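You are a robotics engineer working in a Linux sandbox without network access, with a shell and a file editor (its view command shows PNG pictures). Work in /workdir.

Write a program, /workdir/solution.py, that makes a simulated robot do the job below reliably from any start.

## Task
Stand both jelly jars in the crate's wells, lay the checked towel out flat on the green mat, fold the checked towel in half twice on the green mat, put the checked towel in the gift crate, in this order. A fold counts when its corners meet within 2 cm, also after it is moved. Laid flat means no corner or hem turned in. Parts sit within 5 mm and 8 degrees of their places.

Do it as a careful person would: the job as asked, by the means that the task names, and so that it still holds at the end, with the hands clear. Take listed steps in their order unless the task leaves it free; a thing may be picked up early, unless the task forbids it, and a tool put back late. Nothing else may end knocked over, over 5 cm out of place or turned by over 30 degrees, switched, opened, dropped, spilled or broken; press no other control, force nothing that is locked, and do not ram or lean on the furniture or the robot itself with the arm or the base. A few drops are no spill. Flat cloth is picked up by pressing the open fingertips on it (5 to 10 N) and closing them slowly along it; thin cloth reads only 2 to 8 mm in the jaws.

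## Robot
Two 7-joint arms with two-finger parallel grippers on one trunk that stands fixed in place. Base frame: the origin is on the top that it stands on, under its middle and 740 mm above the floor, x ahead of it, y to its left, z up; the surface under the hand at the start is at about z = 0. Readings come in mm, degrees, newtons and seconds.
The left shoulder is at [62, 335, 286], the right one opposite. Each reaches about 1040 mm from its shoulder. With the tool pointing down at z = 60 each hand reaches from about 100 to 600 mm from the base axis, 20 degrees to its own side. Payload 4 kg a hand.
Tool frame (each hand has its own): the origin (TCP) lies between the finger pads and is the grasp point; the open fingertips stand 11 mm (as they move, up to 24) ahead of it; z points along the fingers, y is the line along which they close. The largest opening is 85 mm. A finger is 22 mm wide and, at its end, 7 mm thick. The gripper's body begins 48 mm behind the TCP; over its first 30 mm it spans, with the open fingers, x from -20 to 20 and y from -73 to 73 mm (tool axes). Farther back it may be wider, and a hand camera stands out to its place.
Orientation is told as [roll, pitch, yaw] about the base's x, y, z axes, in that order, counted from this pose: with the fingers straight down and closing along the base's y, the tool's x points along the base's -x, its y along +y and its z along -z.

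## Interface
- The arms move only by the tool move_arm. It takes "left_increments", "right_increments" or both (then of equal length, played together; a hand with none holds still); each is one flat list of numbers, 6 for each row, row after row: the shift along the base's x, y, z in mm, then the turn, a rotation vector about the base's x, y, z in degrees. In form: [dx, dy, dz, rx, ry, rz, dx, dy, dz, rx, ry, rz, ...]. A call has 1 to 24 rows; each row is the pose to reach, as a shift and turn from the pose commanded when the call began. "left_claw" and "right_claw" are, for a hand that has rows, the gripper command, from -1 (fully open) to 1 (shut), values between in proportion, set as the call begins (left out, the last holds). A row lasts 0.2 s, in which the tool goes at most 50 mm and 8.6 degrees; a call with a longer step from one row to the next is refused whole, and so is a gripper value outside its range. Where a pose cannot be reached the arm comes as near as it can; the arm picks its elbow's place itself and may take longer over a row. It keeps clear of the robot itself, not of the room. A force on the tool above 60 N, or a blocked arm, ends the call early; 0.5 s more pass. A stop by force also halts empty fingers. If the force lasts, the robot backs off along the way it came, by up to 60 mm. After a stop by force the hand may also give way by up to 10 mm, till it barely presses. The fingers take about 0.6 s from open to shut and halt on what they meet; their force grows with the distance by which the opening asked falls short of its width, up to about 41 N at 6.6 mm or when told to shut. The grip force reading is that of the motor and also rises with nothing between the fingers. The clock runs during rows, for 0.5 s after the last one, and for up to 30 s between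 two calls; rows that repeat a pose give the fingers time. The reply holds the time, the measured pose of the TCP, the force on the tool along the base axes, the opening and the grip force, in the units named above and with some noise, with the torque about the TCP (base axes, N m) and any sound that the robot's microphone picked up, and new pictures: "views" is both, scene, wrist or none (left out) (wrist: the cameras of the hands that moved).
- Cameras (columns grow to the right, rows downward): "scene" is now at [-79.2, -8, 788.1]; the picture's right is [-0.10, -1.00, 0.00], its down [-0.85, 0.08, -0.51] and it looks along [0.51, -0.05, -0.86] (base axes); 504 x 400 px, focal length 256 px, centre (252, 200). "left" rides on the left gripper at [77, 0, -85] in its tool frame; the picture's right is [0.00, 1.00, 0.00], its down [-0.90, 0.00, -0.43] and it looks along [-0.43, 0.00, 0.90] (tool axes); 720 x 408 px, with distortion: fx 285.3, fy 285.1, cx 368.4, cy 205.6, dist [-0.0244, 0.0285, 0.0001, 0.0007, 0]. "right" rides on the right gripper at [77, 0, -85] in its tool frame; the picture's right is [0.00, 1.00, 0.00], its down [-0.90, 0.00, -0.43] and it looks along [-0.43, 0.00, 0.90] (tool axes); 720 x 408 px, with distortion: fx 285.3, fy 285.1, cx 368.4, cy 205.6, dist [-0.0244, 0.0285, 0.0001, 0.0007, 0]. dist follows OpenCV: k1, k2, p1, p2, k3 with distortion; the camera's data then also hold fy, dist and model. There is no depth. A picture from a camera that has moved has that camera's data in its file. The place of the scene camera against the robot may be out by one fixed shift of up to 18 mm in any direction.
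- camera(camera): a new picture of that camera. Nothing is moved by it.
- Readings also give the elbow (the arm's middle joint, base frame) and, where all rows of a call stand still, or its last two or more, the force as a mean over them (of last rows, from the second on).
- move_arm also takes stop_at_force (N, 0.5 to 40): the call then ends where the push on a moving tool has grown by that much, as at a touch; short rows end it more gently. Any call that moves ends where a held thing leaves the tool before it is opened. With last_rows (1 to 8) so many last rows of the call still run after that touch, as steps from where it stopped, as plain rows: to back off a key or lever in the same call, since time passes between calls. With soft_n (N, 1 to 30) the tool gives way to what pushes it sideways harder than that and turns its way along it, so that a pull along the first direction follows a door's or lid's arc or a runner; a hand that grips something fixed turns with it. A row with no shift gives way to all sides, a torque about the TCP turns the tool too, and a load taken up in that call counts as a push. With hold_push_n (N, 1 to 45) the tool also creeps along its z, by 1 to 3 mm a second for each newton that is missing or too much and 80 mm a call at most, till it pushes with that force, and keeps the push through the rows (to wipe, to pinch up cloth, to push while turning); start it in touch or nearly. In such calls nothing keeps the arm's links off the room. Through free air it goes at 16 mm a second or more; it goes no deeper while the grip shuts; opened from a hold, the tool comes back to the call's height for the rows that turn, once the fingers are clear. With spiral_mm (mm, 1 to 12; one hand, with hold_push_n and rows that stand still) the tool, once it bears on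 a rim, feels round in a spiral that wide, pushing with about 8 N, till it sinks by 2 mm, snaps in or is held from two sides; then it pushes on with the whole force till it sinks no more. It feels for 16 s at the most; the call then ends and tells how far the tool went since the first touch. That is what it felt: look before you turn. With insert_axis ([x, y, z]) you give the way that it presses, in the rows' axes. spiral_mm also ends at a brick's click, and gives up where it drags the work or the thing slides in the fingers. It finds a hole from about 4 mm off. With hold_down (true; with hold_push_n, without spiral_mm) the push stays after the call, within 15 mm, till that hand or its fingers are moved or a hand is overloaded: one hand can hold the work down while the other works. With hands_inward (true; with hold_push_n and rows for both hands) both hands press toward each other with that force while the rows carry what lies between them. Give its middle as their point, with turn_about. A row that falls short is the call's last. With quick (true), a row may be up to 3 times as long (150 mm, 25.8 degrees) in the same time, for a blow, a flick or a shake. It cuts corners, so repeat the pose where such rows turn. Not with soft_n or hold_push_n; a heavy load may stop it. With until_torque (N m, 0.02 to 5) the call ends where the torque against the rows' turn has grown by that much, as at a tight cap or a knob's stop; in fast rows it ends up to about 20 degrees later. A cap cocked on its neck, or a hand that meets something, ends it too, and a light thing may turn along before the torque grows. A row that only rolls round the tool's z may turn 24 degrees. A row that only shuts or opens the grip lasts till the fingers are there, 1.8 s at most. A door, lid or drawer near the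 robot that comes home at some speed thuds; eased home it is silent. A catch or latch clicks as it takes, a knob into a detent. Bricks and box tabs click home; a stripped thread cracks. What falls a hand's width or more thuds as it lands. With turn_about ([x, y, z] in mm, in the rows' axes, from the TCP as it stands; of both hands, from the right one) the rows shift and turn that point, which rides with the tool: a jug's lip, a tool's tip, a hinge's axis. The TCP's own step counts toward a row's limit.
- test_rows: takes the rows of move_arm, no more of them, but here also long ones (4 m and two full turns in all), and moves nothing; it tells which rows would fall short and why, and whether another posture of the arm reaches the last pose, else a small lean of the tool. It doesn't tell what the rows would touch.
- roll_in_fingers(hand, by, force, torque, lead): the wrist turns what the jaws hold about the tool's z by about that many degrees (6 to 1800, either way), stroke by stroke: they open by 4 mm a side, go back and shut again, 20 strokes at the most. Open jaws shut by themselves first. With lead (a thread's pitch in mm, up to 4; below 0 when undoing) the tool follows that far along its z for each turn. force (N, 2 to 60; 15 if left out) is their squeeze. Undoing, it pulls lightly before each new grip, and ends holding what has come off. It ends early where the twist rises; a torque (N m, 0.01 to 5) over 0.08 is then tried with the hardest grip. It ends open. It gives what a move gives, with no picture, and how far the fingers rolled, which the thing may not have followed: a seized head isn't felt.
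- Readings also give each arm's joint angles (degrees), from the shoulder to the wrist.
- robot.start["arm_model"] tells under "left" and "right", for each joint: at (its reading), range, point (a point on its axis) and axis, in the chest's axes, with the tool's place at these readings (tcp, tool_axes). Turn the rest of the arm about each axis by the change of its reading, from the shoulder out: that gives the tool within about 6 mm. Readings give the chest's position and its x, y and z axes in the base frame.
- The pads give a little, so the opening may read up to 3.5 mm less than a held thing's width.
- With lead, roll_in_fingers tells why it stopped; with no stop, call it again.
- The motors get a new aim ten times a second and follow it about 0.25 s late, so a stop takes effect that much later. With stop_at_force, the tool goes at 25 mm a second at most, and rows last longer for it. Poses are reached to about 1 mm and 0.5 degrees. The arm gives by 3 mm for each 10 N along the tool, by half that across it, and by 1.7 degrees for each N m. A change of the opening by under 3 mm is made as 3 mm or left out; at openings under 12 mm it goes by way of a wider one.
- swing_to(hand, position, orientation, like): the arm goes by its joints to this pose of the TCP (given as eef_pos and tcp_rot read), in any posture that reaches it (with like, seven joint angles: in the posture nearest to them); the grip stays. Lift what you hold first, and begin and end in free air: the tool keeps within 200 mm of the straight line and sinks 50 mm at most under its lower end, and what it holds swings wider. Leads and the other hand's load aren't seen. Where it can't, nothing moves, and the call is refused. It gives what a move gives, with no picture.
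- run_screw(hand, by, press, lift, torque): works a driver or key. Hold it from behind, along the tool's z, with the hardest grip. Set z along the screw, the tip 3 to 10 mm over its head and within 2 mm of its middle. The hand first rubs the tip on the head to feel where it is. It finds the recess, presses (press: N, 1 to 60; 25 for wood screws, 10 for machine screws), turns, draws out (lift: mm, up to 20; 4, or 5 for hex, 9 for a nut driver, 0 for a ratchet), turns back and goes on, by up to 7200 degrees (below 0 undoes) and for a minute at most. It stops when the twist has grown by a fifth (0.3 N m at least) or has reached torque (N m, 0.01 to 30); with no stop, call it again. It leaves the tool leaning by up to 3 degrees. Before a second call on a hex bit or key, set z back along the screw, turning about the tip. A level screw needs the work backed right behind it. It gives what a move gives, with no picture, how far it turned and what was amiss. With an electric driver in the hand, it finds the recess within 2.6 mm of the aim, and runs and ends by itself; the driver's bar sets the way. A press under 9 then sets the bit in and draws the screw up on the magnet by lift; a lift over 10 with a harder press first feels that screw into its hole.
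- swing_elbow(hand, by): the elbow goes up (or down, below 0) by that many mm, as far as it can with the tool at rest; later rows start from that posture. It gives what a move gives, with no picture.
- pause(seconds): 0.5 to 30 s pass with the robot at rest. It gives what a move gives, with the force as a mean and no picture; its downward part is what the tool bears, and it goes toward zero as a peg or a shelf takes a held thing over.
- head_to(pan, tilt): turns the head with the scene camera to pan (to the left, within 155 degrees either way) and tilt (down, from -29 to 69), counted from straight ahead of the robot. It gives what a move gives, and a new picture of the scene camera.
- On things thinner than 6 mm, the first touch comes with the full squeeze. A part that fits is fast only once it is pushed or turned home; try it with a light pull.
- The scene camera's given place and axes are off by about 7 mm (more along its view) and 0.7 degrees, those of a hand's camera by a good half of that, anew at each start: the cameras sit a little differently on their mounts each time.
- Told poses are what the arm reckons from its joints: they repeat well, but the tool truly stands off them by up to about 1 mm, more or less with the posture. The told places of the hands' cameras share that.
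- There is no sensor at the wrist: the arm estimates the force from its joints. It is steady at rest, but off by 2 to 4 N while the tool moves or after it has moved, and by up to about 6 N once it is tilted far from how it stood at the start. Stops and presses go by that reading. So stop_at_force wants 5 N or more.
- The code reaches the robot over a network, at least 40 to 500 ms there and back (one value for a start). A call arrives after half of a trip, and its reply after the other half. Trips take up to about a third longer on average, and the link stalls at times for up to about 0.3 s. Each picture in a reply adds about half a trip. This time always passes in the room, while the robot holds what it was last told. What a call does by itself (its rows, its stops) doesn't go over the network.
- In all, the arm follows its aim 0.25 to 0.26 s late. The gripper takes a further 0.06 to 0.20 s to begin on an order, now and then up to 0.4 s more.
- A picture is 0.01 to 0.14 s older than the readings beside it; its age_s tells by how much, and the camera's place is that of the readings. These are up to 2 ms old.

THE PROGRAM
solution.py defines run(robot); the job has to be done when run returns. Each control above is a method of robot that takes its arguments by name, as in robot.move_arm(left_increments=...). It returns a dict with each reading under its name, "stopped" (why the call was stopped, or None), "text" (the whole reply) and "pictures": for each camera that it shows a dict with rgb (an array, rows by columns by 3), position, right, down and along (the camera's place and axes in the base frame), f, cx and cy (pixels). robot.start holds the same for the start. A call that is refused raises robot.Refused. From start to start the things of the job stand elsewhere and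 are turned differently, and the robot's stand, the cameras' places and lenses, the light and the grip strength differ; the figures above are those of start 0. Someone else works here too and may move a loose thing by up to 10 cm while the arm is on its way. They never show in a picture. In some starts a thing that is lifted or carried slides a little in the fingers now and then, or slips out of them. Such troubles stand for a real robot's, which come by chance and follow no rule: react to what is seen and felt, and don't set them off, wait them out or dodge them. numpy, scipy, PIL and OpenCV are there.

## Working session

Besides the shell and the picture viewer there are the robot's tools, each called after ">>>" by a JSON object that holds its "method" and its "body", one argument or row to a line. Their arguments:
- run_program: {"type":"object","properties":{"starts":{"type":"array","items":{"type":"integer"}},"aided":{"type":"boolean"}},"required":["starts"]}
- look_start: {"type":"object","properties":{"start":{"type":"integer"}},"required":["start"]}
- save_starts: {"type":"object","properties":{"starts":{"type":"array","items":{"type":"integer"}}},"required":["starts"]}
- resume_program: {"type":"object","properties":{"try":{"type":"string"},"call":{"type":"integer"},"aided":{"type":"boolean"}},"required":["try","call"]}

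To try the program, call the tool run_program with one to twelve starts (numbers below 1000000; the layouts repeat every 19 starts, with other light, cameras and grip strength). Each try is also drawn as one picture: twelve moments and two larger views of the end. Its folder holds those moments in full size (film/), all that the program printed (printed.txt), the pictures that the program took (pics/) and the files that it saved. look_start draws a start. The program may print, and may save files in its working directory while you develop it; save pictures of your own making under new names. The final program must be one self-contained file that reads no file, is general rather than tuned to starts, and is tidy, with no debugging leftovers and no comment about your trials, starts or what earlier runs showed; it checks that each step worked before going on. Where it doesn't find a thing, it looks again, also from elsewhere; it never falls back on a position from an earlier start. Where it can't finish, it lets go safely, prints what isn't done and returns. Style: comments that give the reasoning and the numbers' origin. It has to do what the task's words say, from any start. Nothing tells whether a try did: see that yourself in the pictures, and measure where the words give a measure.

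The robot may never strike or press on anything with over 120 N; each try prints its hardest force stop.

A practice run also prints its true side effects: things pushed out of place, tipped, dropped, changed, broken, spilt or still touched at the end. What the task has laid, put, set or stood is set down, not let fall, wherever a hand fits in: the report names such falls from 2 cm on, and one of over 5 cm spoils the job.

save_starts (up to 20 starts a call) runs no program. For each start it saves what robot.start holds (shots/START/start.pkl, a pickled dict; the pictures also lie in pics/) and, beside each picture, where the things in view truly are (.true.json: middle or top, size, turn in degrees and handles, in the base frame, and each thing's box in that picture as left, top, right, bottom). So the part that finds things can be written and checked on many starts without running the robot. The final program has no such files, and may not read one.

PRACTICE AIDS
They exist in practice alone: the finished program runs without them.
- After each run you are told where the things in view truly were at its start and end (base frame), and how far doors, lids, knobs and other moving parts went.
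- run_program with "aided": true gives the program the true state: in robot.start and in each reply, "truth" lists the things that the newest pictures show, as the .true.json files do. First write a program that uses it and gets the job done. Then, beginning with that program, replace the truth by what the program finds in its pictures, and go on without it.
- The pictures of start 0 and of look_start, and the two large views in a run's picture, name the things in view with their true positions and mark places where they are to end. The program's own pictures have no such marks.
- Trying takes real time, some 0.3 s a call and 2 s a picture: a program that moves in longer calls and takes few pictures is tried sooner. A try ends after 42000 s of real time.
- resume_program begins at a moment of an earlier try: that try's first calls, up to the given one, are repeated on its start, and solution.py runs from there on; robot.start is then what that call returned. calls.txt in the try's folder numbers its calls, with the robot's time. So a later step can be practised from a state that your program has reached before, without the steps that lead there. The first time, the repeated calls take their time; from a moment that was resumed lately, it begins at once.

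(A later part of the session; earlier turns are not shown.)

>>> {"method": "run_program", "body": {
  "starts": [268,269,273,274,276,277,278,279,280,281,283,284],
  "aided": true
}}

```text
start 268: the program ran to its end; ended at 476 s after 184 calls; force stops 0; side effects: none; picture: runs/096_start268/film.png
truly, at the start (base frame, mm): cactus jelly jar middle [558.0, 366.0, 41.0], turned 148.0 degrees; cactus jelly jar middle [370.0, 410.0, 41.0], turned -112.0 degrees; checked towel middle [608.0, -293.0, 25.0], its own corners [[690.0, -415.0, 14.0], [601.0, -389.0, 12.0], [572.0, -209.0, 4.0], [649.0, -346.0, 46.0]], 19% lying open; green mat top [285.0, -220.0, 2.0], turned 90.0 degrees; gift crate top [269.0, 185.0, 5.0], turned 90.0 degrees; gift crate middle [303.0, 185.0, 20.0], turned 90.0 degrees
truly, at the end (base frame, mm): cactus jelly jar middle [439.0, 118.0, 46.0], turned 146.0 degrees; cactus jelly jar middle [441.0, 252.0, 46.0], turned -126.0 degrees; checked towel middle [293.0, 180.0, 10.0], its own corners [[192.0, 246.0, 12.0], [196.0, 243.0, 13.0], [194.0, 250.0, 6.0], [194.0, 251.0, 11.0]], 24% lying open; green mat top [285.0, -220.0, 2.0], turned 90.0 degrees; gift crate top [269.0, 185.0, 5.0], turned 90.0 degrees; gift crate middle [303.0, 185.0, 20.0], turned 90.0 degrees
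0.18 | 0.66 | 0.88 | 0.95 | 0.99 | 0.47 | 0.24[14] | 0.20[27] | 0.20[12] | 0.22[10] | 0.22[10] | END 10 | sim 476s wall 2371s

start 269: the program ran to its end; ended at 625 s after 238 calls; force stops 0; side effects: none; picture: runs/096_start269/film.png
truly, at the start (base frame, mm): cactus jelly jar middle [414.0, 348.0, 41.0], turned -21.0 degrees; cactus jelly jar middle [305.0, 411.0, 41.0], turned -103.0 degrees; checked towel middle [564.0, -214.0, 24.0], its own corners [[678.0, -309.0, 15.0], [581.0, -306.0, 11.0], [468.0, -123.0, 3.0], [620.0, -260.0, 58.0]], 20% lying open; green mat top [285.0, -220.0, 2.0], turned 90.0 degrees; gift crate top [269.0, 185.0, 5.0], turned 90.0 degrees; gift crate middle [303.0, 185.0, 20.0], turned 90.0 degrees
truly, at the end (base frame, mm): cactus jelly jar middle [440.0, 118.0, 46.0], turned -23.0 degrees; cactus jelly jar middle [439.0, 253.0, 46.0], turned -121.0 degrees; checked towel middle [271.0, 187.0, 9.0], its own corners [[162.0, 252.0, 11.0], [169.0, 248.0, 18.0], [170.0, 255.0, 8.0], [166.0, 254.0, 10.0]], 27% lying open; green mat top [285.0, -220.0, 2.0], turned 90.0 degrees; gift crate top [269.0, 185.0, 5.0], turned 90.0 degrees; gift crate middle [303.0, 185.0, 20.0], turned 90.0 degrees
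0.20 | 0.51 | 0.57 | 0.69 | 0.86 | 0.86 | 0.97 | 1.01 | 0.47 | 0.25[11] | 0.25[12] | 0.21[18] | 0.21[13] | 0.23[12] | END 12 | sim 625s wall 3495s

start 273: the program ran to its end; ended at 723 s after 298 calls; force stops 0; side effects: none; picture: runs/096_start273/film.png
truly, at the start (base frame, mm): cactus jelly jar middle [473.0, 343.0, 41.0], turned 130.0 degrees; cactus jelly jar middle [281.0, 343.0, 41.0], turned -121.0 degrees; checked towel middle [612.0, -312.0, 19.0], its own corners [[735.0, -411.0, 16.0], [636.0, -414.0, 5.0], [522.0, -248.0, 1.0], [665.0, -242.0, 24.0]], 22% lying open; green mat top [285.0, -270.0, 2.0], turned 90.0 degrees; gift crate top [269.0, 135.0, 5.0], turned 90.0 degrees; gift crate middle [303.0, 135.0, 20.0], turned 90.0 degrees
truly, at the end (base frame, mm): cactus jelly jar middle [436.0, 69.0, 46.0], turned 129.0 degrees; cactus jelly jar middle [440.0, 203.0, 46.0], turned -153.0 degrees; checked towel middle [273.0, 139.0, 9.0], its own corners [[168.0, 202.0, 9.0], [171.0, 202.0, 7.0], [173.0, 206.0, 19.0], [165.0, 206.0, 10.0]], 27% lying open; green mat top [285.0, -270.0, 2.0], turned 90.0 degrees; gift crate top [268.0, 135.0, 5.0], turned 90.0 degrees; gift crate middle [302.0, 135.0, 20.0], turned 90.0 degrees
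0.23 | 0.65 | 0.84 | Trying the towel again: the towel slipped from the fingers | 0.34 | 0.39 | 0.41 | 0.69 | 0.93 | 1.00 | Beginning the towel again: stopped in row 2 (right hand): the held thing left the tool; the commanded pose is  | 0.88 | 0.94 | 1.00 | 0.47 | 0.25[21] | 0.21[15] | 0.23[13] | END 13 | sim 723s wall 4214s

start 274: the program ran to its end; ended at 971 s after 346 calls; force stops 0; side effects: none; picture: runs/096_start274/film.png
truly, at the start (base frame, mm): cactus jelly jar middle [602.0, 107.0, 41.0], turned -107.0 degrees; cactus jelly jar middle [385.0, 293.0, 41.0], turned -155.0 degrees; checked towel middle [609.0, -328.0, 17.0], its own corners [[696.0, -443.0, 1.0], [609.0, -446.0, 1.0], [575.0, -245.0, 1.0], [663.0, -223.0, 1.0]], 29% lying open; green mat top [285.0, -320.0, 2.0], turned 90.0 degrees; gift crate top [269.0, 85.0, 5.0], turned 90.0 degrees; press lid middle [347.0, 465.0, 21.0], turned 90.0 degrees; press base middle [310.0, 680.0, 14.0], turned 90.0 degrees; press lever middle [190.0, 430.0, 25.0], turned 180.0 degrees; post rack middle [395.0, 845.0, 10.0], turned 90.0 degrees
truly, at the end (base frame, mm): cactus jelly jar middle [440.0, 19.0, 46.0], turned -64.0 degrees; cactus jelly jar middle [440.0, 152.0, 46.0], turned -134.0 degrees; checked towel middle [445.0, -294.0, 4.0], its own corners [[554.0, -226.0, 10.0], [296.0, -214.0, 6.0], [320.0, -504.0, 5.0], [596.0, -476.0, 2.0]], 76% lying open; green mat top [285.0, -320.0, 2.0], turned 90.0 degrees; gift crate top [269.0, 85.0, 5.0], turned 90.0 degrees; gift crate middle [303.0, 85.0, 20.0], turned 90.0 degrees
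Trying a jar again: stopped in row 6 (left hand): the held thing left the tool; the commanded pose is now the  | Trying a jar again: stopped in row 3 (left hand): the held thing left the tool; the commanded pose is now the  | 0.28 | 0.63 | Trying the towel again: the left hand fell short | Letting go here: the left hand fell short | 0.57 | 0.57 | 0.54 | 0.79 | 0.82 | 0.94 | 0.99 | 0.47 | 0.24[21] | 0.24[13] | 0.19[25] | 0.19[24] | 0.19[19] | 0.20[16] | 0.22[24] | END 24 | Beginning the towel again: the square is out of shape | 0.43 | 0.76 | 0.76 | KeyError: 'wall cap' | sim 971s wall 5704s

start 276: the program ran to its end; ended at 676 s after 280 calls; force stops 0; side effects: none; picture: runs/096_start276/film.png
truly, at the start (base frame, mm): cactus jelly jar middle [503.0, 331.0, 41.0], turned -52.0 degrees; cactus jelly jar middle [343.0, 267.0, 41.0], turned 154.0 degrees; checked towel middle [579.0, -367.0, 21.0], its own corners [[683.0, -474.0, 15.0], [629.0, -474.0, 19.0], [496.0, -275.0, 1.0], [633.0, -389.0, 48.0]], 23% lying open; green mat top [285.0, -320.0, 2.0], turned 90.0 degrees; gift crate top [269.0, 85.0, 5.0], turned 90.0 degrees; gift crate middle [303.0, 85.0, 20.0], turned 90.0 degrees
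truly, at the end (base frame, mm): cactus jelly jar middle [437.0, 152.0, 46.0], turned -52.0 degrees; cactus jelly jar middle [436.0, 18.0, 46.0], turned 172.0 degrees; checked towel middle [279.0, 95.0, 10.0], its own corners [[175.0, 159.0, 13.0], [180.0, 163.0, 17.0], [179.0, 173.0, 6.0], [185.0, 175.0, 7.0]], 26% lying open; green mat top [285.0, -320.0, 2.0], turned 90.0 degrees; gift crate top [269.0, 85.0, 5.0], turned 90.0 degrees; gift crate middle [303.0, 85.0, 20.0], turned 90.0 degrees
0.21 | 0.52 | 0.47 | 0.45 | 0.47 | 0.61 | 0.51 | 0.88 | 0.90 | 0.99 | 0.47 | 0.24[25] | 0.25[17] | 0.20[24] | 0.20[18] | 0.23[24] | 0.24[20] | END 20 | sim 676s wall 4125s

start 277: the program ran to its end; ended at 898 s after 358 calls; force stops 0; side effects: gift towel is still touched; picture: runs/096_start277/film.png
truly, at the start (base frame, mm): cactus jelly jar middle [503.0, 233.0, 41.0], turned 82.0 degrees; cactus jelly jar middle [267.0, 314.0, 41.0], turned -141.0 degrees; checked towel middle [531.0, -277.0, 20.0], its own corners [[663.0, -339.0, 12.0], [572.0, -373.0, 1.0], [395.0, -270.0, 3.0], [617.0, -300.0, 25.0]], 23% lying open; green mat top [235.0, -270.0, 2.0], turned 90.0 degrees; gift crate top [219.0, 135.0, 5.0], turned 90.0 degrees; gift crate middle [253.0, 135.0, 20.0], turned 90.0 degrees
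truly, at the end (base frame, mm): cactus jelly jar middle [390.0, 68.0, 46.0], turned 101.0 degrees; cactus jelly jar middle [390.0, 203.0, 46.0], turned -134.0 degrees; checked towel middle [448.0, -252.0, 6.0], its own corners [[552.0, -469.0, 1.0], [307.0, -454.0, 6.0], [378.0, -65.0, 6.0], [550.0, -38.0, 1.0]], 78% lying open; green mat top [235.0, -270.0, 2.0], turned 90.0 degrees; gift crate top [219.0, 135.0, 5.0], turned 90.0 degrees; gift crate middle [253.0, 135.0, 20.0], turned 90.0 degrees
0.23 | 0.48 | 0.82 | 0.86 | 0.87 | 0.97 | Trying the towel again: stopped in row 2 (right hand): the held thing left the tool; the commanded pose is now | 1.00 | 0.47 | 0.25[6] | 0.20[20] | 0.20[7] | 0.23[19] | END 19 | Beginning the towel again: the square is out of shape | 0.39 | Trying the towel again: the towel slipped from the fingers | 0.28 | 0.56 | Trying the towel again: the towel slipped from the fingers | 0.34 | 0.61 | 0.83 | 0.86 | KeyError: 'wall cap' | sim 898s wall 5707s

start 278: the program ran to its end; ended at 127 s after 42 calls; force stops 0; side effects: none; picture: runs/096_start278/film.png
truly, at the start (base frame, mm): cactus jelly jar middle [502.0, 412.0, 41.0], turned 110.0 degrees; cactus jelly jar middle [402.0, 355.0, 41.0], turned 73.0 degrees; checked towel middle [536.0, -250.0, 18.0], its own corners [[594.0, -391.0, 25.0], [531.0, -359.0, 6.0], [516.0, -158.0, 1.0], [619.0, -147.0, 1.0]], 24% lying open; green mat top [285.0, -220.0, 2.0], turned 90.0 degrees; gift crate top [269.0, 185.0, 5.0], turned 90.0 degrees; gift crate middle [303.0, 185.0, 20.0], turned 90.0 degrees
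truly, at the end (base frame, mm): cactus jelly jar middle [438.0, 115.0, 46.0], turned 100.0 degrees; cactus jelly jar middle [482.0, 356.0, 28.0], turned 61.0 degrees; checked towel middle [536.0, -250.0, 18.0], its own corners [[594.0, -391.0, 25.0], [531.0, -359.0, 6.0], [516.0, -158.0, 1.0], [619.0, -147.0, 1.0]], 24% lying open; green mat top [285.0, -220.0, 2.0], turned 90.0 degrees; gift crate top [269.0, 183.0, 5.0], turned 89.0 degrees; gift crate middle [303.0, 183.0, 20.0], turned 89.0 degrees
Trying a jar again: stopped in row 3 (left hand): the held thing left the tool; the commanded pose is now the  | Not done: a jar is not in its well | sim 127s wall 315s

start 279: the program ran to its end; ended at 110 s after 39 calls; force stops 0; side effects: none; picture: runs/096_start279/film.png
truly, at the start (base frame, mm): cactus jelly jar middle [398.0, 402.0, 41.0], turned 110.0 degrees; cactus jelly jar middle [280.0, 395.0, 41.0], turned 137.0 degrees; checked towel middle [547.0, -245.0, 26.0], its own corners [[677.0, -310.0, 22.0], [586.0, -331.0, 1.0], [494.0, -194.0, 70.0], [634.0, -262.0, 36.0]], 19% lying open; green mat top [285.0, -220.0, 2.0], turned 90.0 degrees; gift crate top [269.0, 185.0, 5.0], turned 90.0 degrees; gift crate middle [303.0, 185.0, 20.0], turned 90.0 degrees
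truly, at the end (base frame, mm): cactus jelly jar middle [439.0, 118.0, 46.0], turned 97.0 degrees; cactus jelly jar middle [253.0, 471.0, 28.0], turned -142.0 degrees; checked towel middle [547.0, -245.0, 26.0], its own corners [[677.0, -310.0, 22.0], [586.0, -331.0, 1.0], [494.0, -194.0, 70.0], [634.0, -262.0, 36.0]], 19% lying open; green mat top [285.0, -220.0, 2.0], turned 90.0 degrees; gift crate top [269.0, 185.0, 5.0], turned 90.0 degrees; gift crate middle [303.0, 185.0, 20.0], turned 90.0 degrees
Trying a jar again: stopped in row 3 (left hand): the held thing left the tool; the commanded pose is now the  | Not done: a jar is not in its well | sim 110s wall 270s

start 280: the program ran to its end; ended at 516 s after 199 calls; force stops 0; side effects: none; picture: runs/096_start280/film.png
truly, at the start (base frame, mm): cactus jelly jar middle [352.0, 363.0, 41.0], turned 134.0 degrees; cactus jelly jar middle [241.0, 369.0, 41.0], turned 99.0 degrees; checked towel middle [567.0, -307.0, 21.0], its own corners [[688.0, -391.0, 6.0], [610.0, -407.0, 1.0], [472.0, -226.0, 1.0], [613.0, -372.0, 38.0]], 21% lying open; green mat top [235.0, -270.0, 2.0], turned 90.0 degrees; gift crate top [219.0, 135.0, 5.0], turned 90.0 degrees; gift crate middle [253.0, 135.0, 20.0], turned 90.0 degrees
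truly, at the end (base frame, mm): cactus jelly jar middle [390.0, 67.0, 46.0], turned 129.0 degrees; cactus jelly jar middle [391.0, 201.0, 46.0], turned 88.0 degrees; checked towel middle [230.0, 132.0, 9.0], its own corners [[118.0, 186.0, 10.0], [123.0, 188.0, 13.0], [117.0, 183.0, 6.0], [118.0, 182.0, 8.0]], 26% lying open; green mat top [235.0, -270.0, 2.0], turned 90.0 degrees; gift crate top [219.0, 135.0, 5.0], turned 90.0 degrees; gift crate middle [253.0, 135.0, 20.0], turned 90.0 degrees
0.21 | 0.61 | 0.90 | 0.97 | Trying the towel again: stopped in row 2 (right hand): the held thing left the tool; the commanded pose is now | 1.00 | 0.46 | 0.24[13] | 0.20[21] | 0.20[18] | 0.20[13] | 0.23[22] | 0.23[10] | END 10 | sim 516s wall 2489s

start 281: the program ran to its end; ended at 485 s after 191 calls; force stops 0; side effects: none; picture: runs/096_start281/film.png
truly, at the start (base frame, mm): cactus jelly jar middle [379.0, 381.0, 41.0], turned -154.0 degrees; cactus jelly jar middle [271.0, 374.0, 41.0], turned -66.0 degrees; checked towel middle [562.0, -203.0, 24.0], its own corners [[684.0, -287.0, 26.0], [595.0, -287.0, 11.0], [426.0, -150.0, 3.0], [649.0, -240.0, 39.0]], 21% lying open; green mat top [285.0, -220.0, 2.0], turned 90.0 degrees; gift crate top [269.0, 185.0, 5.0], turned 90.0 degrees; gift crate middle [303.0, 185.0, 20.0], turned 90.0 degrees
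truly, at the end (base frame, mm): cactus jelly jar middle [441.0, 118.0, 46.0], turned -167.0 degrees; cactus jelly jar middle [440.0, 252.0, 46.0], turned -76.0 degrees; checked towel middle [280.0, 183.0, 9.0], its own corners [[167.0, 242.0, 6.0], [174.0, 247.0, 7.0], [170.0, 239.0, 9.0], [180.0, 242.0, 14.0]], 26% lying open; green mat top [285.0, -220.0, 2.0], turned 90.0 degrees; gift crate top [269.0, 185.0, 5.0], turned 90.0 degrees; gift crate middle [303.0, 185.0, 20.0], turned 90.0 degrees
0.22 | 0.45 | 0.77 | 0.98 | 1.01 | 0.47 | 0.25[13] | 0.20[40] | 0.20[17] | 0.20[14] | 0.23[25] | 0.23[15] | END 15 | sim 486s wall 2422s

start 283: the program ran to its end; ended at 474 s after 188 calls; force stops 0; side effects: none; picture: runs/096_start283/film.png
truly, at the start (base frame, mm): cactus jelly jar middle [263.0, 369.0, 41.0], turned -79.0 degrees; cactus jelly jar middle [402.0, 385.0, 41.0], turned -6.0 degrees; checked towel middle [578.0, -288.0, 21.0], its own corners [[674.0, -366.0, 1.0], [570.0, -378.0, 17.0], [488.0, -241.0, 48.0], [652.0, -345.0, 38.0]], 24% lying open; green mat top [285.0, -220.0, 2.0], turned 90.0 degrees; gift crate top [269.0, 185.0, 5.0], turned 90.0 degrees; gift crate middle [303.0, 185.0, 20.0], turned 90.0 degrees
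truly, at the end (base frame, mm): cactus jelly jar middle [441.0, 253.0, 46.0], turned -89.0 degrees; cactus jelly jar middle [439.0, 118.0, 46.0], turned -11.0 degrees; checked towel middle [272.0, 192.0, 9.0], its own corners [[173.0, 263.0, 6.0], [167.0, 253.0, 8.0], [166.0, 265.0, 7.0], [172.0, 262.0, 10.0]], 27% lying open; green mat top [285.0, -220.0, 2.0], turned 90.0 degrees; gift crate top [269.0, 185.0, 5.0], turned 90.0 degrees; gift crate middle [303.0, 185.0, 20.0], turned 90.0 degrees
0.23 | 0.36 | 0.63 | 0.88 | 0.99 | 0.46 | 0.25[7] | 0.20[16] | 0.20[9] | 0.21[9] | 0.23[12] | END 12 | sim 474s wall 2389s

start 284: the program ran to its end; ended at 846 s after 351 calls; force stops 0; side effects: gift towel is still touched; picture: runs/096_start284/film.png
truly, at the start (base frame, mm): cactus jelly jar middle [502.0, 362.0, 41.0], turned 11.0 degrees; cactus jelly jar middle [308.0, 383.0, 41.0], turned 7.0 degrees; checked towel middle [578.0, -341.0, 27.0], its own corners [[660.0, -450.0, 19.0], [568.0, -422.0, 4.0], [536.0, -258.0, 1.0], [565.0, -369.0, 61.0]], 18% lying open; green mat top [285.0, -220.0, 2.0], turned 90.0 degrees; gift crate top [269.0, 185.0, 5.0], turned 90.0 degrees; gift crate middle [303.0, 185.0, 20.0], turned 90.0 degrees
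truly, at the end (base frame, mm): cactus jelly jar middle [441.0, 118.0, 46.0], turned 7.0 degrees; cactus jelly jar middle [441.0, 253.0, 46.0], turned -4.0 degrees; checked towel middle [642.0, -120.0, 16.0], its own corners [[695.0, -57.0, 29.0], [705.0, -57.0, 36.0], [535.0, -25.0, 1.0], [695.0, -56.0, 19.0]], 24% lying open; green mat top [285.0, -220.0, 2.0], turned 90.0 degrees; gift crate top [269.0, 185.0, 5.0], turned 90.0 degrees; gift crate middle [303.0, 185.0, 20.0], turned 90.0 degrees
0.18 | 0.57 | 0.87 | 0.81 | 0.92 | Trying the towel again: stopped in row 12 (left hand): the held thing left the tool; the commanded pose is now | 0.33 | 0.55 | 0.84 | 0.98 | 0.89 | 0.95 | 0.90 | 0.98 | 0.96 | 1.00 | 0.47 | 0.25[16] | 0.25[11] | 0.18[14] | Beginning the towel again: the square is out of shape | 0.19[14] | KeyError: 'wall cap' | sim 846s wall 5313s
```

```bash
cd /workdir; for s in 278 279; do echo "== $s"; sed -E 's/ +/ /g; s/\[ /[/g; s/q\[[^]]*\]//g' runs/096_start$s/log.txt | grep -v "^ open" | sed -n '8,48p' | cut -c1-210; done
```

```text
== 278
7 stand_both.pick t 29.6 {'left_claw': -1.0} l:[401.5 355.4 160.3 183.2 -0.2 0.3] F[0.5, -0.7, 0.3] w85.3 
8 stand_both.pick t 31.4 {'left_claw': -1.0} l:[402.2 354.7 85.5 183.3 0.3 -0.2] F[-0.7, 1.8, 0.7] w85.3 
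9 pick.grasp t 33.0 l:[402. 355.8 84.5 183.7 -0.1 0.2] F[0.6, 0.5, 0.4] w85.3 
10 pick.grasp t 35.5 {'stop_at_force': 12} l:[401.8 355.3 41.1 183.3 -0.1 0.2] F[1.6, 0.5, 1.0] w85.3 
11 pick.grasp t 37.5 {'left_claw': 1.0} l:[401.7 355.6 41.3 183.2 -0.1 -0. ] F[0.9, 0.1, 3.0] w56.0 
12 stand_both.seat t 39.2 STOP stopped in row 3 (left hand): the held thing left the tool; l:[401.6 355.2 110.8 183.2 -0.2 -0.2] F[1.3, 2.6, -1.5] w20.0 
PRINT Trying a jar again: stopped in row 3 (left hand): the held thing left the tool; the commanded pose is now the measured one
13 let_go.try_move t 41.2 {'left_claw': -0.84} l:[401.5 355.1 110.8 183.2 -0.2 -0.2] F[2.2, 2.0, -0.9] w78.8 
14 let_go.try_move t 42.2 l:[402.1 355.3 140.2 183.2 -0.4 -0.2] F[0.7, 1.2, -0.2] w78.8 
15 look.try_move t 44.8 {'left_claw': -1.0, 'right_claw': -1.0} l:[398.4 244.7 298.2 179.8 -11.9 -0.1] F[0.3, 1.4, 0.1] w85.3  r:[419.7 -380.9 259.8 -90. 0.2 0. ] F[0.1, 0.4, -0.4] w85.3 
16 look.try_move t 49.9 {'left_claw': -1.0, 'right_claw': -1.0} l:[329.7 336.7 309.9 90.3 -0.1 10. ] F[2.2, 1.3, 1.3] w85.3  r:[420.2 -381.2 260.4 -89.9 -0.3 0.1] F[-0.5, 0.3, -1.0] w85.3 
17 look.try_move t 53.1 {'left_claw': -1.0, 'right_claw': -1.0} l:[540.7 337.6 310. 89.8 0.3 9.9] F[0.8, 1.0, -0.5] w85.3  r:[420.2 -381.3 259.6 -90. 0.2 0. ] F[-0.3, 0.5, -1.0] w85.3 
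18 look.try_move t 56.3 {'left_claw': -1.0, 'right_claw': -1.0} l:[539.6 97.4 310.4 90. -0.1 10. ] F[-0.1, 1.4, 0.3] w85.3  r:[420.2 -381.3 260.7 -90. 0.2 0. ] F[-0.3, 0.1, -2.0] w85.3 
19 look.try_move t 59.5 {'left_claw': -1.0, 'right_claw': -1.0} l:[329.7 96.8 310.3 89.9 -0.2 10. ] F[1.3, 1.7, 1.3] w85.3  r:[419.6 -381.1 260. -90. -0.3 -0. ] F[-0.1, -0.1, -1.4] w85.3 
20 look.try_move t 63.5 {'left_claw': -1.0, 'right_claw': -1.0} l:[330.5 537.6 310.2 90. -0.2 10.1] F[-1.0, 0.9, 1.0] w85.3  r:[419.5 -381. 260. -90. 0.2 0. ] F[-0.2, 0.1, -0.9] w85.3 
21 look.try_move t 66.5 {'left_claw': -1.0, 'right_claw': -1.0} l:[520.4 537. 309.9 90.1 0.2 9.9] F[-1.5, 1.6, 1.3] w85.3  r:[420.4 -381.2 259.5 -90. -0.1 -0. ] F[-0.4, 0.4, -1.5] w85.3 
22 stand_both.pick t 71.7 {'left_claw': -1.0} l:[501.8 411.9 160.5 189.8 -0. 0.1] F[0.3, 2.0, -0.7] w85.3 
23 stand_both.pick t 73.5 {'left_claw': -1.0} l:[503.8 413.1 85.9 190.4 -0. 0.1] F[0.5, 0.9, 0.8] w85.3 
24 pick.grasp t 74.9 l:[503.3 411.7 83.4 189.9 -0. 0.1] F[-0.4, 0.5, 0.9] w85.3 
25 pick.grasp t 77.4 {'stop_at_force': 12} l:[503.3 411.3 41.9 189.9 0.1 -0.4] F[-0.8, 0.8, 2.3] w85.3 
26 pick.grasp t 79.4 {'left_claw': 1.0} l:[503.3 411.9 42.7 189.7 0.1 -0.3] F[0.6, 0.1, 2.5] w55.2 
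27 stand_both.seat t 80.8 l:[503.2 411.1 111.8 189.7 0.1 -0.4] F[-0.4, 1.1, -3.7] w55.2 
28 stand_both.seat t 84.2 l:[438.1 115. 112.4 179.5 -0. -0.2] F[0.9, 1.7, -0.8] w54.7 
29 stand_both.seat t 85.5 l:[438.5 115.1 112.8 179.2 -0. -0.2] F[0.7, 1.7, -1.5] w54.7 
30 stand_both.seat t 89.1 {'stop_at_force': 8} STOP stopped in row 10 (left hand): the force on the tool changed l:[437.8 114.8 54. 179.5 0.1 -0.2] F[-1.2, -0.1, -1.2] w54.7 
31 let_go.try_move t 90.3 {'stop_at_force': 8} STOP stopped in row 2 (left hand): the force on the tool changed l:[438.6 114.6 54. 179.5 0.1 -0.2] F[0.2, -0.1, -2.0] w54.7 
32 let_go.try_move t 91.9 {'left_claw': -0.84} l:[438.7 114.7 54. 179.5 -0. -0.2] F[0.3, 0.1, 0.6] w78.4 
33 let_go.try_move t 93.1 l:[438.4 114.5 140.4 179.5 -0.1 -0.1] F[1.0, 2.9, 0.4] w78.4 
34 look.try_move t 95.9 {'left_claw': -1.0, 'right_claw': -1.0} l:[400.2 241.7 297.7 179.9 -12. -0.2] F[-0.2, 0.5, 0.9] w85.3  r:[420.6 -381.1 259.8 -90. -0.3 -0. ] F[0.0, 0.5, -1.1] w85.3 
35 look.try_move t 101.0 {'left_claw': -1.0, 'right_claw': -1.0} l:[329.9 337.2 310.1 89.9 -0.2 9.9] F[0.7, 1.1, -0.3] w85.3  r:[419.6 -381.3 260.7 -89.9 0.2 0. ] F[0.2, 0.2, -1.7] w85.3 
36 look.try_move t 104.2 {'left_claw': -1.0, 'right_claw': -1.0} l:[540.4 336.9 310. 89.9 0. 10. ] F[0.1, 1.7, 1.4] w85.3  r:[419.5 -381.3 260. -90. 0.2 0. ] F[0.3, -0.2, -1.2] w85.3 
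37 look.try_move t 107.4 {'left_claw': -1.0, 'right_claw': -1.0} l:[539.9 96.8 310.4 89.9 0. 10. ] F[0.6, 1.4, 0.1] w85.3  r:[420.3 -381.8 260. -90. 0.2 0. ] F[-0.1, -0.3, -0.9] w85.3 
38 look.try_move t 110.6 {'left_claw': -1.0, 'right_claw': -1.0} l:[330.2 97.8 309.7 90.5 0.1 9.8] F[1.4, 1.2, 0.7] w85.3  r:[419.5 -380.3 259.6 -90. -0.3 -0. ] F[0.8, -0.9, -1.6] w85.3 
39 look.try_move t 114.6 {'left_claw': -1.0, 'right_claw': -1.0} l:[329.8 537.1 310.3 90. 0. 10. ] F[-0.7, 0.9, -0.5] w85.3  r:[420.3 -381.2 260. -90. -0.3 -0. ] F[1.1, -0.2, -1.6] w85.3 
40 look.try_move t 117.5 {'left_claw': -1.0, 'right_claw': -1.0} l:[519.9 536.8 310.9 89.9 -0.1 10.3] F[-0.9, 2.6, -0.5] w85.3  r:[420.2 -381.5 259.9 -90. 0.2 0. ] F[0.9, -0.2, -1.3] w85.3 
PRINT Not done: a jar is not in its well
41 let_go.try_move t 119.1 l:[519.9 536.8 311. 89.9 -0.1 10.2] F[-1.0, 2.6, -0.6] w85.3  r:[420.2 -381.4 259.9 -90. 0.2 0. ] F[0.9, -0.2, -1.2] w85.3 
42 park.swing t 126.8 {'hand': 'left', 'position': [420.0, 198.84799734682366, 283.0], 'orientation': [0.0, 0.0, 89.99999999999999], 'like': [-10, 25, -45, 90, 18, 75, 55]} 
== 279
7 look.try_move t 30.6 {'left_claw': -1.0, 'right_claw': -1.0} l:[329.4 337.2 309.9 90.1 0.4 9.9] F[0.3, 0.2, -0.8] w85.2  r:[419.9 -380.1 259.5 -90. -0. -0. ] F[-0.4, 0.6, 0.5] w85.2 
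8 stand_both.pick t 35.4 {'left_claw': -1.0} l:[397.8 402.3 160.3 191.3 -0.1 -0.1] F[0.9, -0.4, -0.2] w85.2 
9 stand_both.pick t 37.0 {'left_claw': -1.0} l:[397.7 401.7 86. 191.3 -0.1 -0.1] F[0.0, 2.6, 0.5] w85.2 
10 stand_both.pick t 39.1 {'left_claw': -1.0} l:[446.4 418.7 160. 192.2 0.1 0.2] F[-0.6, 0.5, -0.9] w85.2 
11 stand_both.pick t 40.7 {'left_claw': -1.0} l:[447.6 416.7 86.1 192.2 0.3 -0.3] F[-0.6, 0.3, -0.9] w85.2 
12 pick.grasp t 41.8 l:[446.8 416.7 84.2 191.7 -0.3 -0.2] F[-0.8, 0.2, -0.9] w85.2 
13 pick.grasp t 44.1 {'stop_at_force': 12} l:[447. 416.3 40.6 192.2 -0.1 0.2] F[-1.0, 1.3, 1.7] w85.2 
14 pick.grasp t 46.0 {'left_claw': 1.0} l:[447.1 416.3 40.7 192.2 -0. 0.1] F[-1.1, 0.9, 1.8] w55.5 
15 stand_both.seat t 47.4 l:[447.5 416.5 111.2 192.2 0.1 0.1] F[-0.5, 1.8, -3.7] w55.5 
16 stand_both.seat t 50.4 l:[438.2 119. 109.9 179.7 0.1 0.2] F[-0.7, 0.9, -3.0] w55.5 
17 stand_both.seat t 51.4 l:[438.2 118.7 111.1 180.2 0.1 0.2] F[-0.7, 1.3, -3.3] w55.5 
18 stand_both.seat t 55.0 {'stop_at_force': 8} STOP stopped in row 10 (left hand): the force on the tool changed l:[438.3 118.1 45.6 180.2 0.1 0.2] F[-1.9, 1.5, -1.1] w55.5 
19 let_go.try_move t 56.5 {'left_claw': -0.84} l:[438.4 118.1 45.6 180.2 0.1 0.2] F[-1.8, 1.6, 1.7] w78.0 
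20 let_go.try_move t 57.8 l:[439.1 118.6 140.4 180.2 -0.2 -0.2] F[-1.4, 1.8, 0.7] w78.0 
21 look.try_move t 60.4 {'left_claw': -1.0, 'right_claw': -1.0} l:[398.8 245.4 298.7 179.8 -12. 0. ] F[0.3, 0.2, 0.0] w85.2  r:[420.1 -380.2 260.5 -90. -0. 0.1] F[0.5, 0.5, 0.1] w85.2 
22 look.try_move t 65.2 {'left_claw': -1.0, 'right_claw': -1.0} l:[329.6 336.9 309.6 90. 0.2 10. ] F[-1.0, 1.8, 0.0] w85.2  r:[419.9 -380.2 259.4 -90. -0. -0. ] F[0.0, -0.1, -1.5] w85.2 
23 stand_both.pick t 70.3 {'left_claw': -1.0} l:[277.5 394.9 159.7 195.4 6.8 1.8] F[0.4, 1.9, 0.8] w85.2 
24 stand_both.pick t 71.9 {'left_claw': -1.0} l:[275.5 393.9 86.5 195.4 6.8 1.8] F[1.6, 1.2, 1.3] w85.2 
25 pick.grasp t 73.0 l:[275.6 393.8 83.9 195.4 6.8 1.8] F[0.9, 0.4, 0.9] w84.8 
26 pick.grasp t 75.4 {'stop_at_force': 12} l:[275.6 395.3 40.9 195.7 6.9 2.1] F[0.1, 0.2, 0.5] w85.2 
27 pick.grasp t 77.2 {'left_claw': 1.0} l:[275.7 395.1 41.1 195.7 6.9 2.1] F[0.2, 0.2, 0.6] w55.2 
28 stand_both.seat t 78.8 STOP stopped in row 3 (left hand): the held thing left the tool; l:[275.6 394.8 111.1 195.7 6.8 2.1] F[-1.5, 2.4, -1.3] w17.6 
PRINT Trying a jar again: stopped in row 3 (left hand): the held thing left the tool; the commanded pose is now the measured one
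29 let_go.try_move t 80.6 {'left_claw': -0.84} l:[275.5 395.1 111.1 195.7 6.8 2.1] F[-1.8, 2.4, -1.3] w78.4 
30 let_go.try_move t 81.5 l:[275.7 395.5 140.6 195.7 6.7 2.1] F[0.2, 0.8, -2.3] w78.4 
31 look.try_move t 84.3 {'left_claw': -1.0, 'right_claw': -1.0} l:[398.8 244.9 297.5 180.2 -11.7 0.1] F[-2.7, 0.4, -2.0] w85.2  r:[419.9 -380.3 259.4 -90. -0. 0.1] F[-0.1, -0.2, -1.5] w85.2 
32 look.try_move t 89.1 {'left_claw': -1.0, 'right_claw': -1.0} l:[330.2 336.4 310.7 89.9 -0.2 10.3] F[-0.2, -0.1, -2.5] w85.2  r:[420.1 -380.4 260.3 -90. -0. -0. ] F[0.9, 0.1, -0.3] w85.2 
33 look.try_move t 92.0 {'left_claw': -1.0, 'right_claw': -1.0} l:[540.2 337.8 309.4 89.9 0. 10.2] F[-1.4, 1.8, 1.3] w85.2  r:[420.3 -379.1 260.5 -90. -0. -0. ] F[0.7, 0.0, -1.0] w85.2 
34 look.try_move t 94.8 {'left_claw': -1.0, 'right_claw': -1.0} l:[539.8 96.5 310.8 89.9 0. 9.7] F[-1.8, 0.5, -1.3] w85.2  r:[420. -380.3 259.4 -90. -0. -0. ] F[1.2, -0.1, -0.8] w85.2 
35 look.try_move t 97.7 {'left_claw': -1.0, 'right_claw': -1.0} l:[329.8 97.9 310.1 90. 0.2 10.2] F[0.5, 1.5, -1.2] w85.2  r:[420. -380.6 260.3 -90. -0. 0.1] F[0.9, -0.5, -0.9] w85.2 
36 look.try_move t 101.3 {'left_claw': -1.0, 'right_claw': -1.0} l:[330.4 537.1 310. 90.3 -0.2 9.8] F[-1.0, 2.4, 0.2] w85.2  r:[420. -379.5 260.3 -90. -0. 0.1] F[-0.1, -0.3, -0.5] w85.2 
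37 look.try_move t 104.0 {'left_claw': -1.0, 'right_claw': -1.0} l:[519.6 536.8 310.5 89.9 0.2 10.1] F[0.4, 0.1, 0.4] w85.2  r:[419.7 -380.4 259.3 -90. -0.1 -0.5] F[0.4, -0.3, -0.3] w85.2 
PRINT Not done: a jar is not in its well
38 let_go.try_move t 105.2 l:[519.4 536.8 310.7 89.9 0.2 10.1] F[0.4, 0.1, 0.4] w85.2  r:[419.7 -380.4 259.3 -90. -0.1 -0.5] F[0.4, -0.3, -0.3] w85.2 
39 park.swing t 110.3 {'hand': 'left', 'position': [420.0, 199.86159898476413, 283.0], 'orientation': [0.0, 0.0, 89.99999999999999], 'like': [-10, 25, -45, 90, 18, 75, 55]} 
```

```bash
cd /workdir && for f in $(grep -l "Trying a jar again: stopped" runs/0[5-9]*/log.txt); do echo "== $f"; grep -B3 "Trying a jar again: stopped" $f | sed -E 's/ +/ /g; s/\[ /[/g; s/q\[[^]]*\]//g' | grep -v PRINT | cut -c1-200; done | head -70; ls -d runs/0[5-9]* | wc -l
```

```text
== runs/072_start221/log.txt
23 stand_both.pick t 60.6 {'stop_at_force': 12} l:[502.7 411.8 41.6 189.8 -0.2 -0.2] F[-0.3, -0.2, 0.5] w84.8 
24 stand_both.pick t 62.4 {'left_claw': 1.0} l:[502.8 411.5 41.7 189.8 0. -0.2] F[-0.7, 0.1, 1.2] w55.2 
25 stand_both.seat t 63.7 STOP stopped in row 2 (left hand): the held thing left the tool; l:[502.1 411.8 94.9 189.9 -0. -0. ] F[-0.4, 0.4, 0.1] w0.0 
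== runs/086_start235/log.txt
24 pick.grasp t 79.6 {'stop_at_force': 12} l:[276.1 342.9 40.7 182.3 9.1 0.7] F[-0.4, 0.4, 0.4] w85.3 
25 pick.grasp t 81.7 {'left_claw': 1.0} l:[276.3 342.8 41.1 182.3 9. 0.7] F[-0.6, 1.0, 0.0] w54.9 
26 stand_both.seat t 83.5 STOP stopped in row 3 (left hand): the held thing left the tool; l:[276.9 343.1 111.7 182.3 9. 0.6] F[1.3, 0.9, -0.8] w0.0 
== runs/087_start252/log.txt
24 pick.grasp t 73.6 {'stop_at_force': 12} l:[274. 432.7 41.7 204.7 4.6 2. ] F[0.2, 0.4, 0.5] w85.2 
25 pick.grasp t 75.5 {'left_claw': 1.0} l:[274. 432.8 41.9 204.7 4.5 2. ] F[0.0, 0.2, 1.8] w55.5 
26 stand_both.seat t 77.2 STOP stopped in row 3 (left hand): the held thing left the tool; l:[274.5 433.1 111.6 204.7 4.6 2. ] F[-0.3, 0.2, 0.5] w0.0 
== runs/096_start274/log.txt
14 pick.grasp t 62.5 {'left_claw': 1.0} l:[601.3 102.9 42. 156.9 0.2 -0.4] F[-0.7, -2.2, 3.8] w55.8 
15 stand_both.seat t 64.0 l:[600.5 103.4 111.6 156.9 0.2 -0.2] F[-0.9, -1.9, -1.5] w55.8 
16 stand_both.seat t 66.2 STOP stopped in row 6 (left hand): the held thing left the tool; l:[490.4 45.2 111.3 172.8 0.2 -0.2] F[0.1, -1.4, 0.4] w0.0 
--
37 pick.grasp t 114.1 {'stop_at_force': 12} l:[461.2 248.2 40.8 167.6 0.1 -0.2] F[-0.6, -1.6, 2.4] w85.0 
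38 pick.grasp t 116.2 {'left_claw': 1.0} l:[461.5 248.1 41.2 167.6 -0. -0.1] F[-0.6, -1.8, 2.6] w56.2 
39 stand_both.seat t 117.8 STOP stopped in row 3 (left hand): the held thing left the tool; l:[462.3 248.6 111.3 167.5 -0.2 0. ] F[-0.5, -2.9, 0.7] w32.4 
== runs/096_start278/log.txt
10 pick.grasp t 35.5 {'stop_at_force': 12} l:[401.8 355.3 41.1 183.3 -0.1 0.2] F[1.6, 0.5, 1.0] w85.3 
11 pick.grasp t 37.5 {'left_claw': 1.0} l:[401.7 355.6 41.3 183.2 -0.1 -0. ] F[0.9, 0.1, 3.0] w56.0 
12 stand_both.seat t 39.2 STOP stopped in row 3 (left hand): the held thing left the tool; l:[401.6 355.2 110.8 183.2 -0.2 -0.2] F[1.3, 2.6, -1.5] w20.0 
== runs/096_start279/log.txt
26 pick.grasp t 75.4 {'stop_at_force': 12} l:[275.6 395.3 40.9 195.7 6.9 2.1] F[0.1, 0.2, 0.5] w85.2 
27 pick.grasp t 77.2 {'left_claw': 1.0} l:[275.7 395.1 41.1 195.7 6.9 2.1] F[0.2, 0.2, 0.6] w55.2 
28 stand_both.seat t 78.8 STOP stopped in row 3 (left hand): the held thing left the tool; l:[275.6 394.8 111.1 195.7 6.8 2.1] F[-1.5, 2.4, -1.3] w17.6 
102
```

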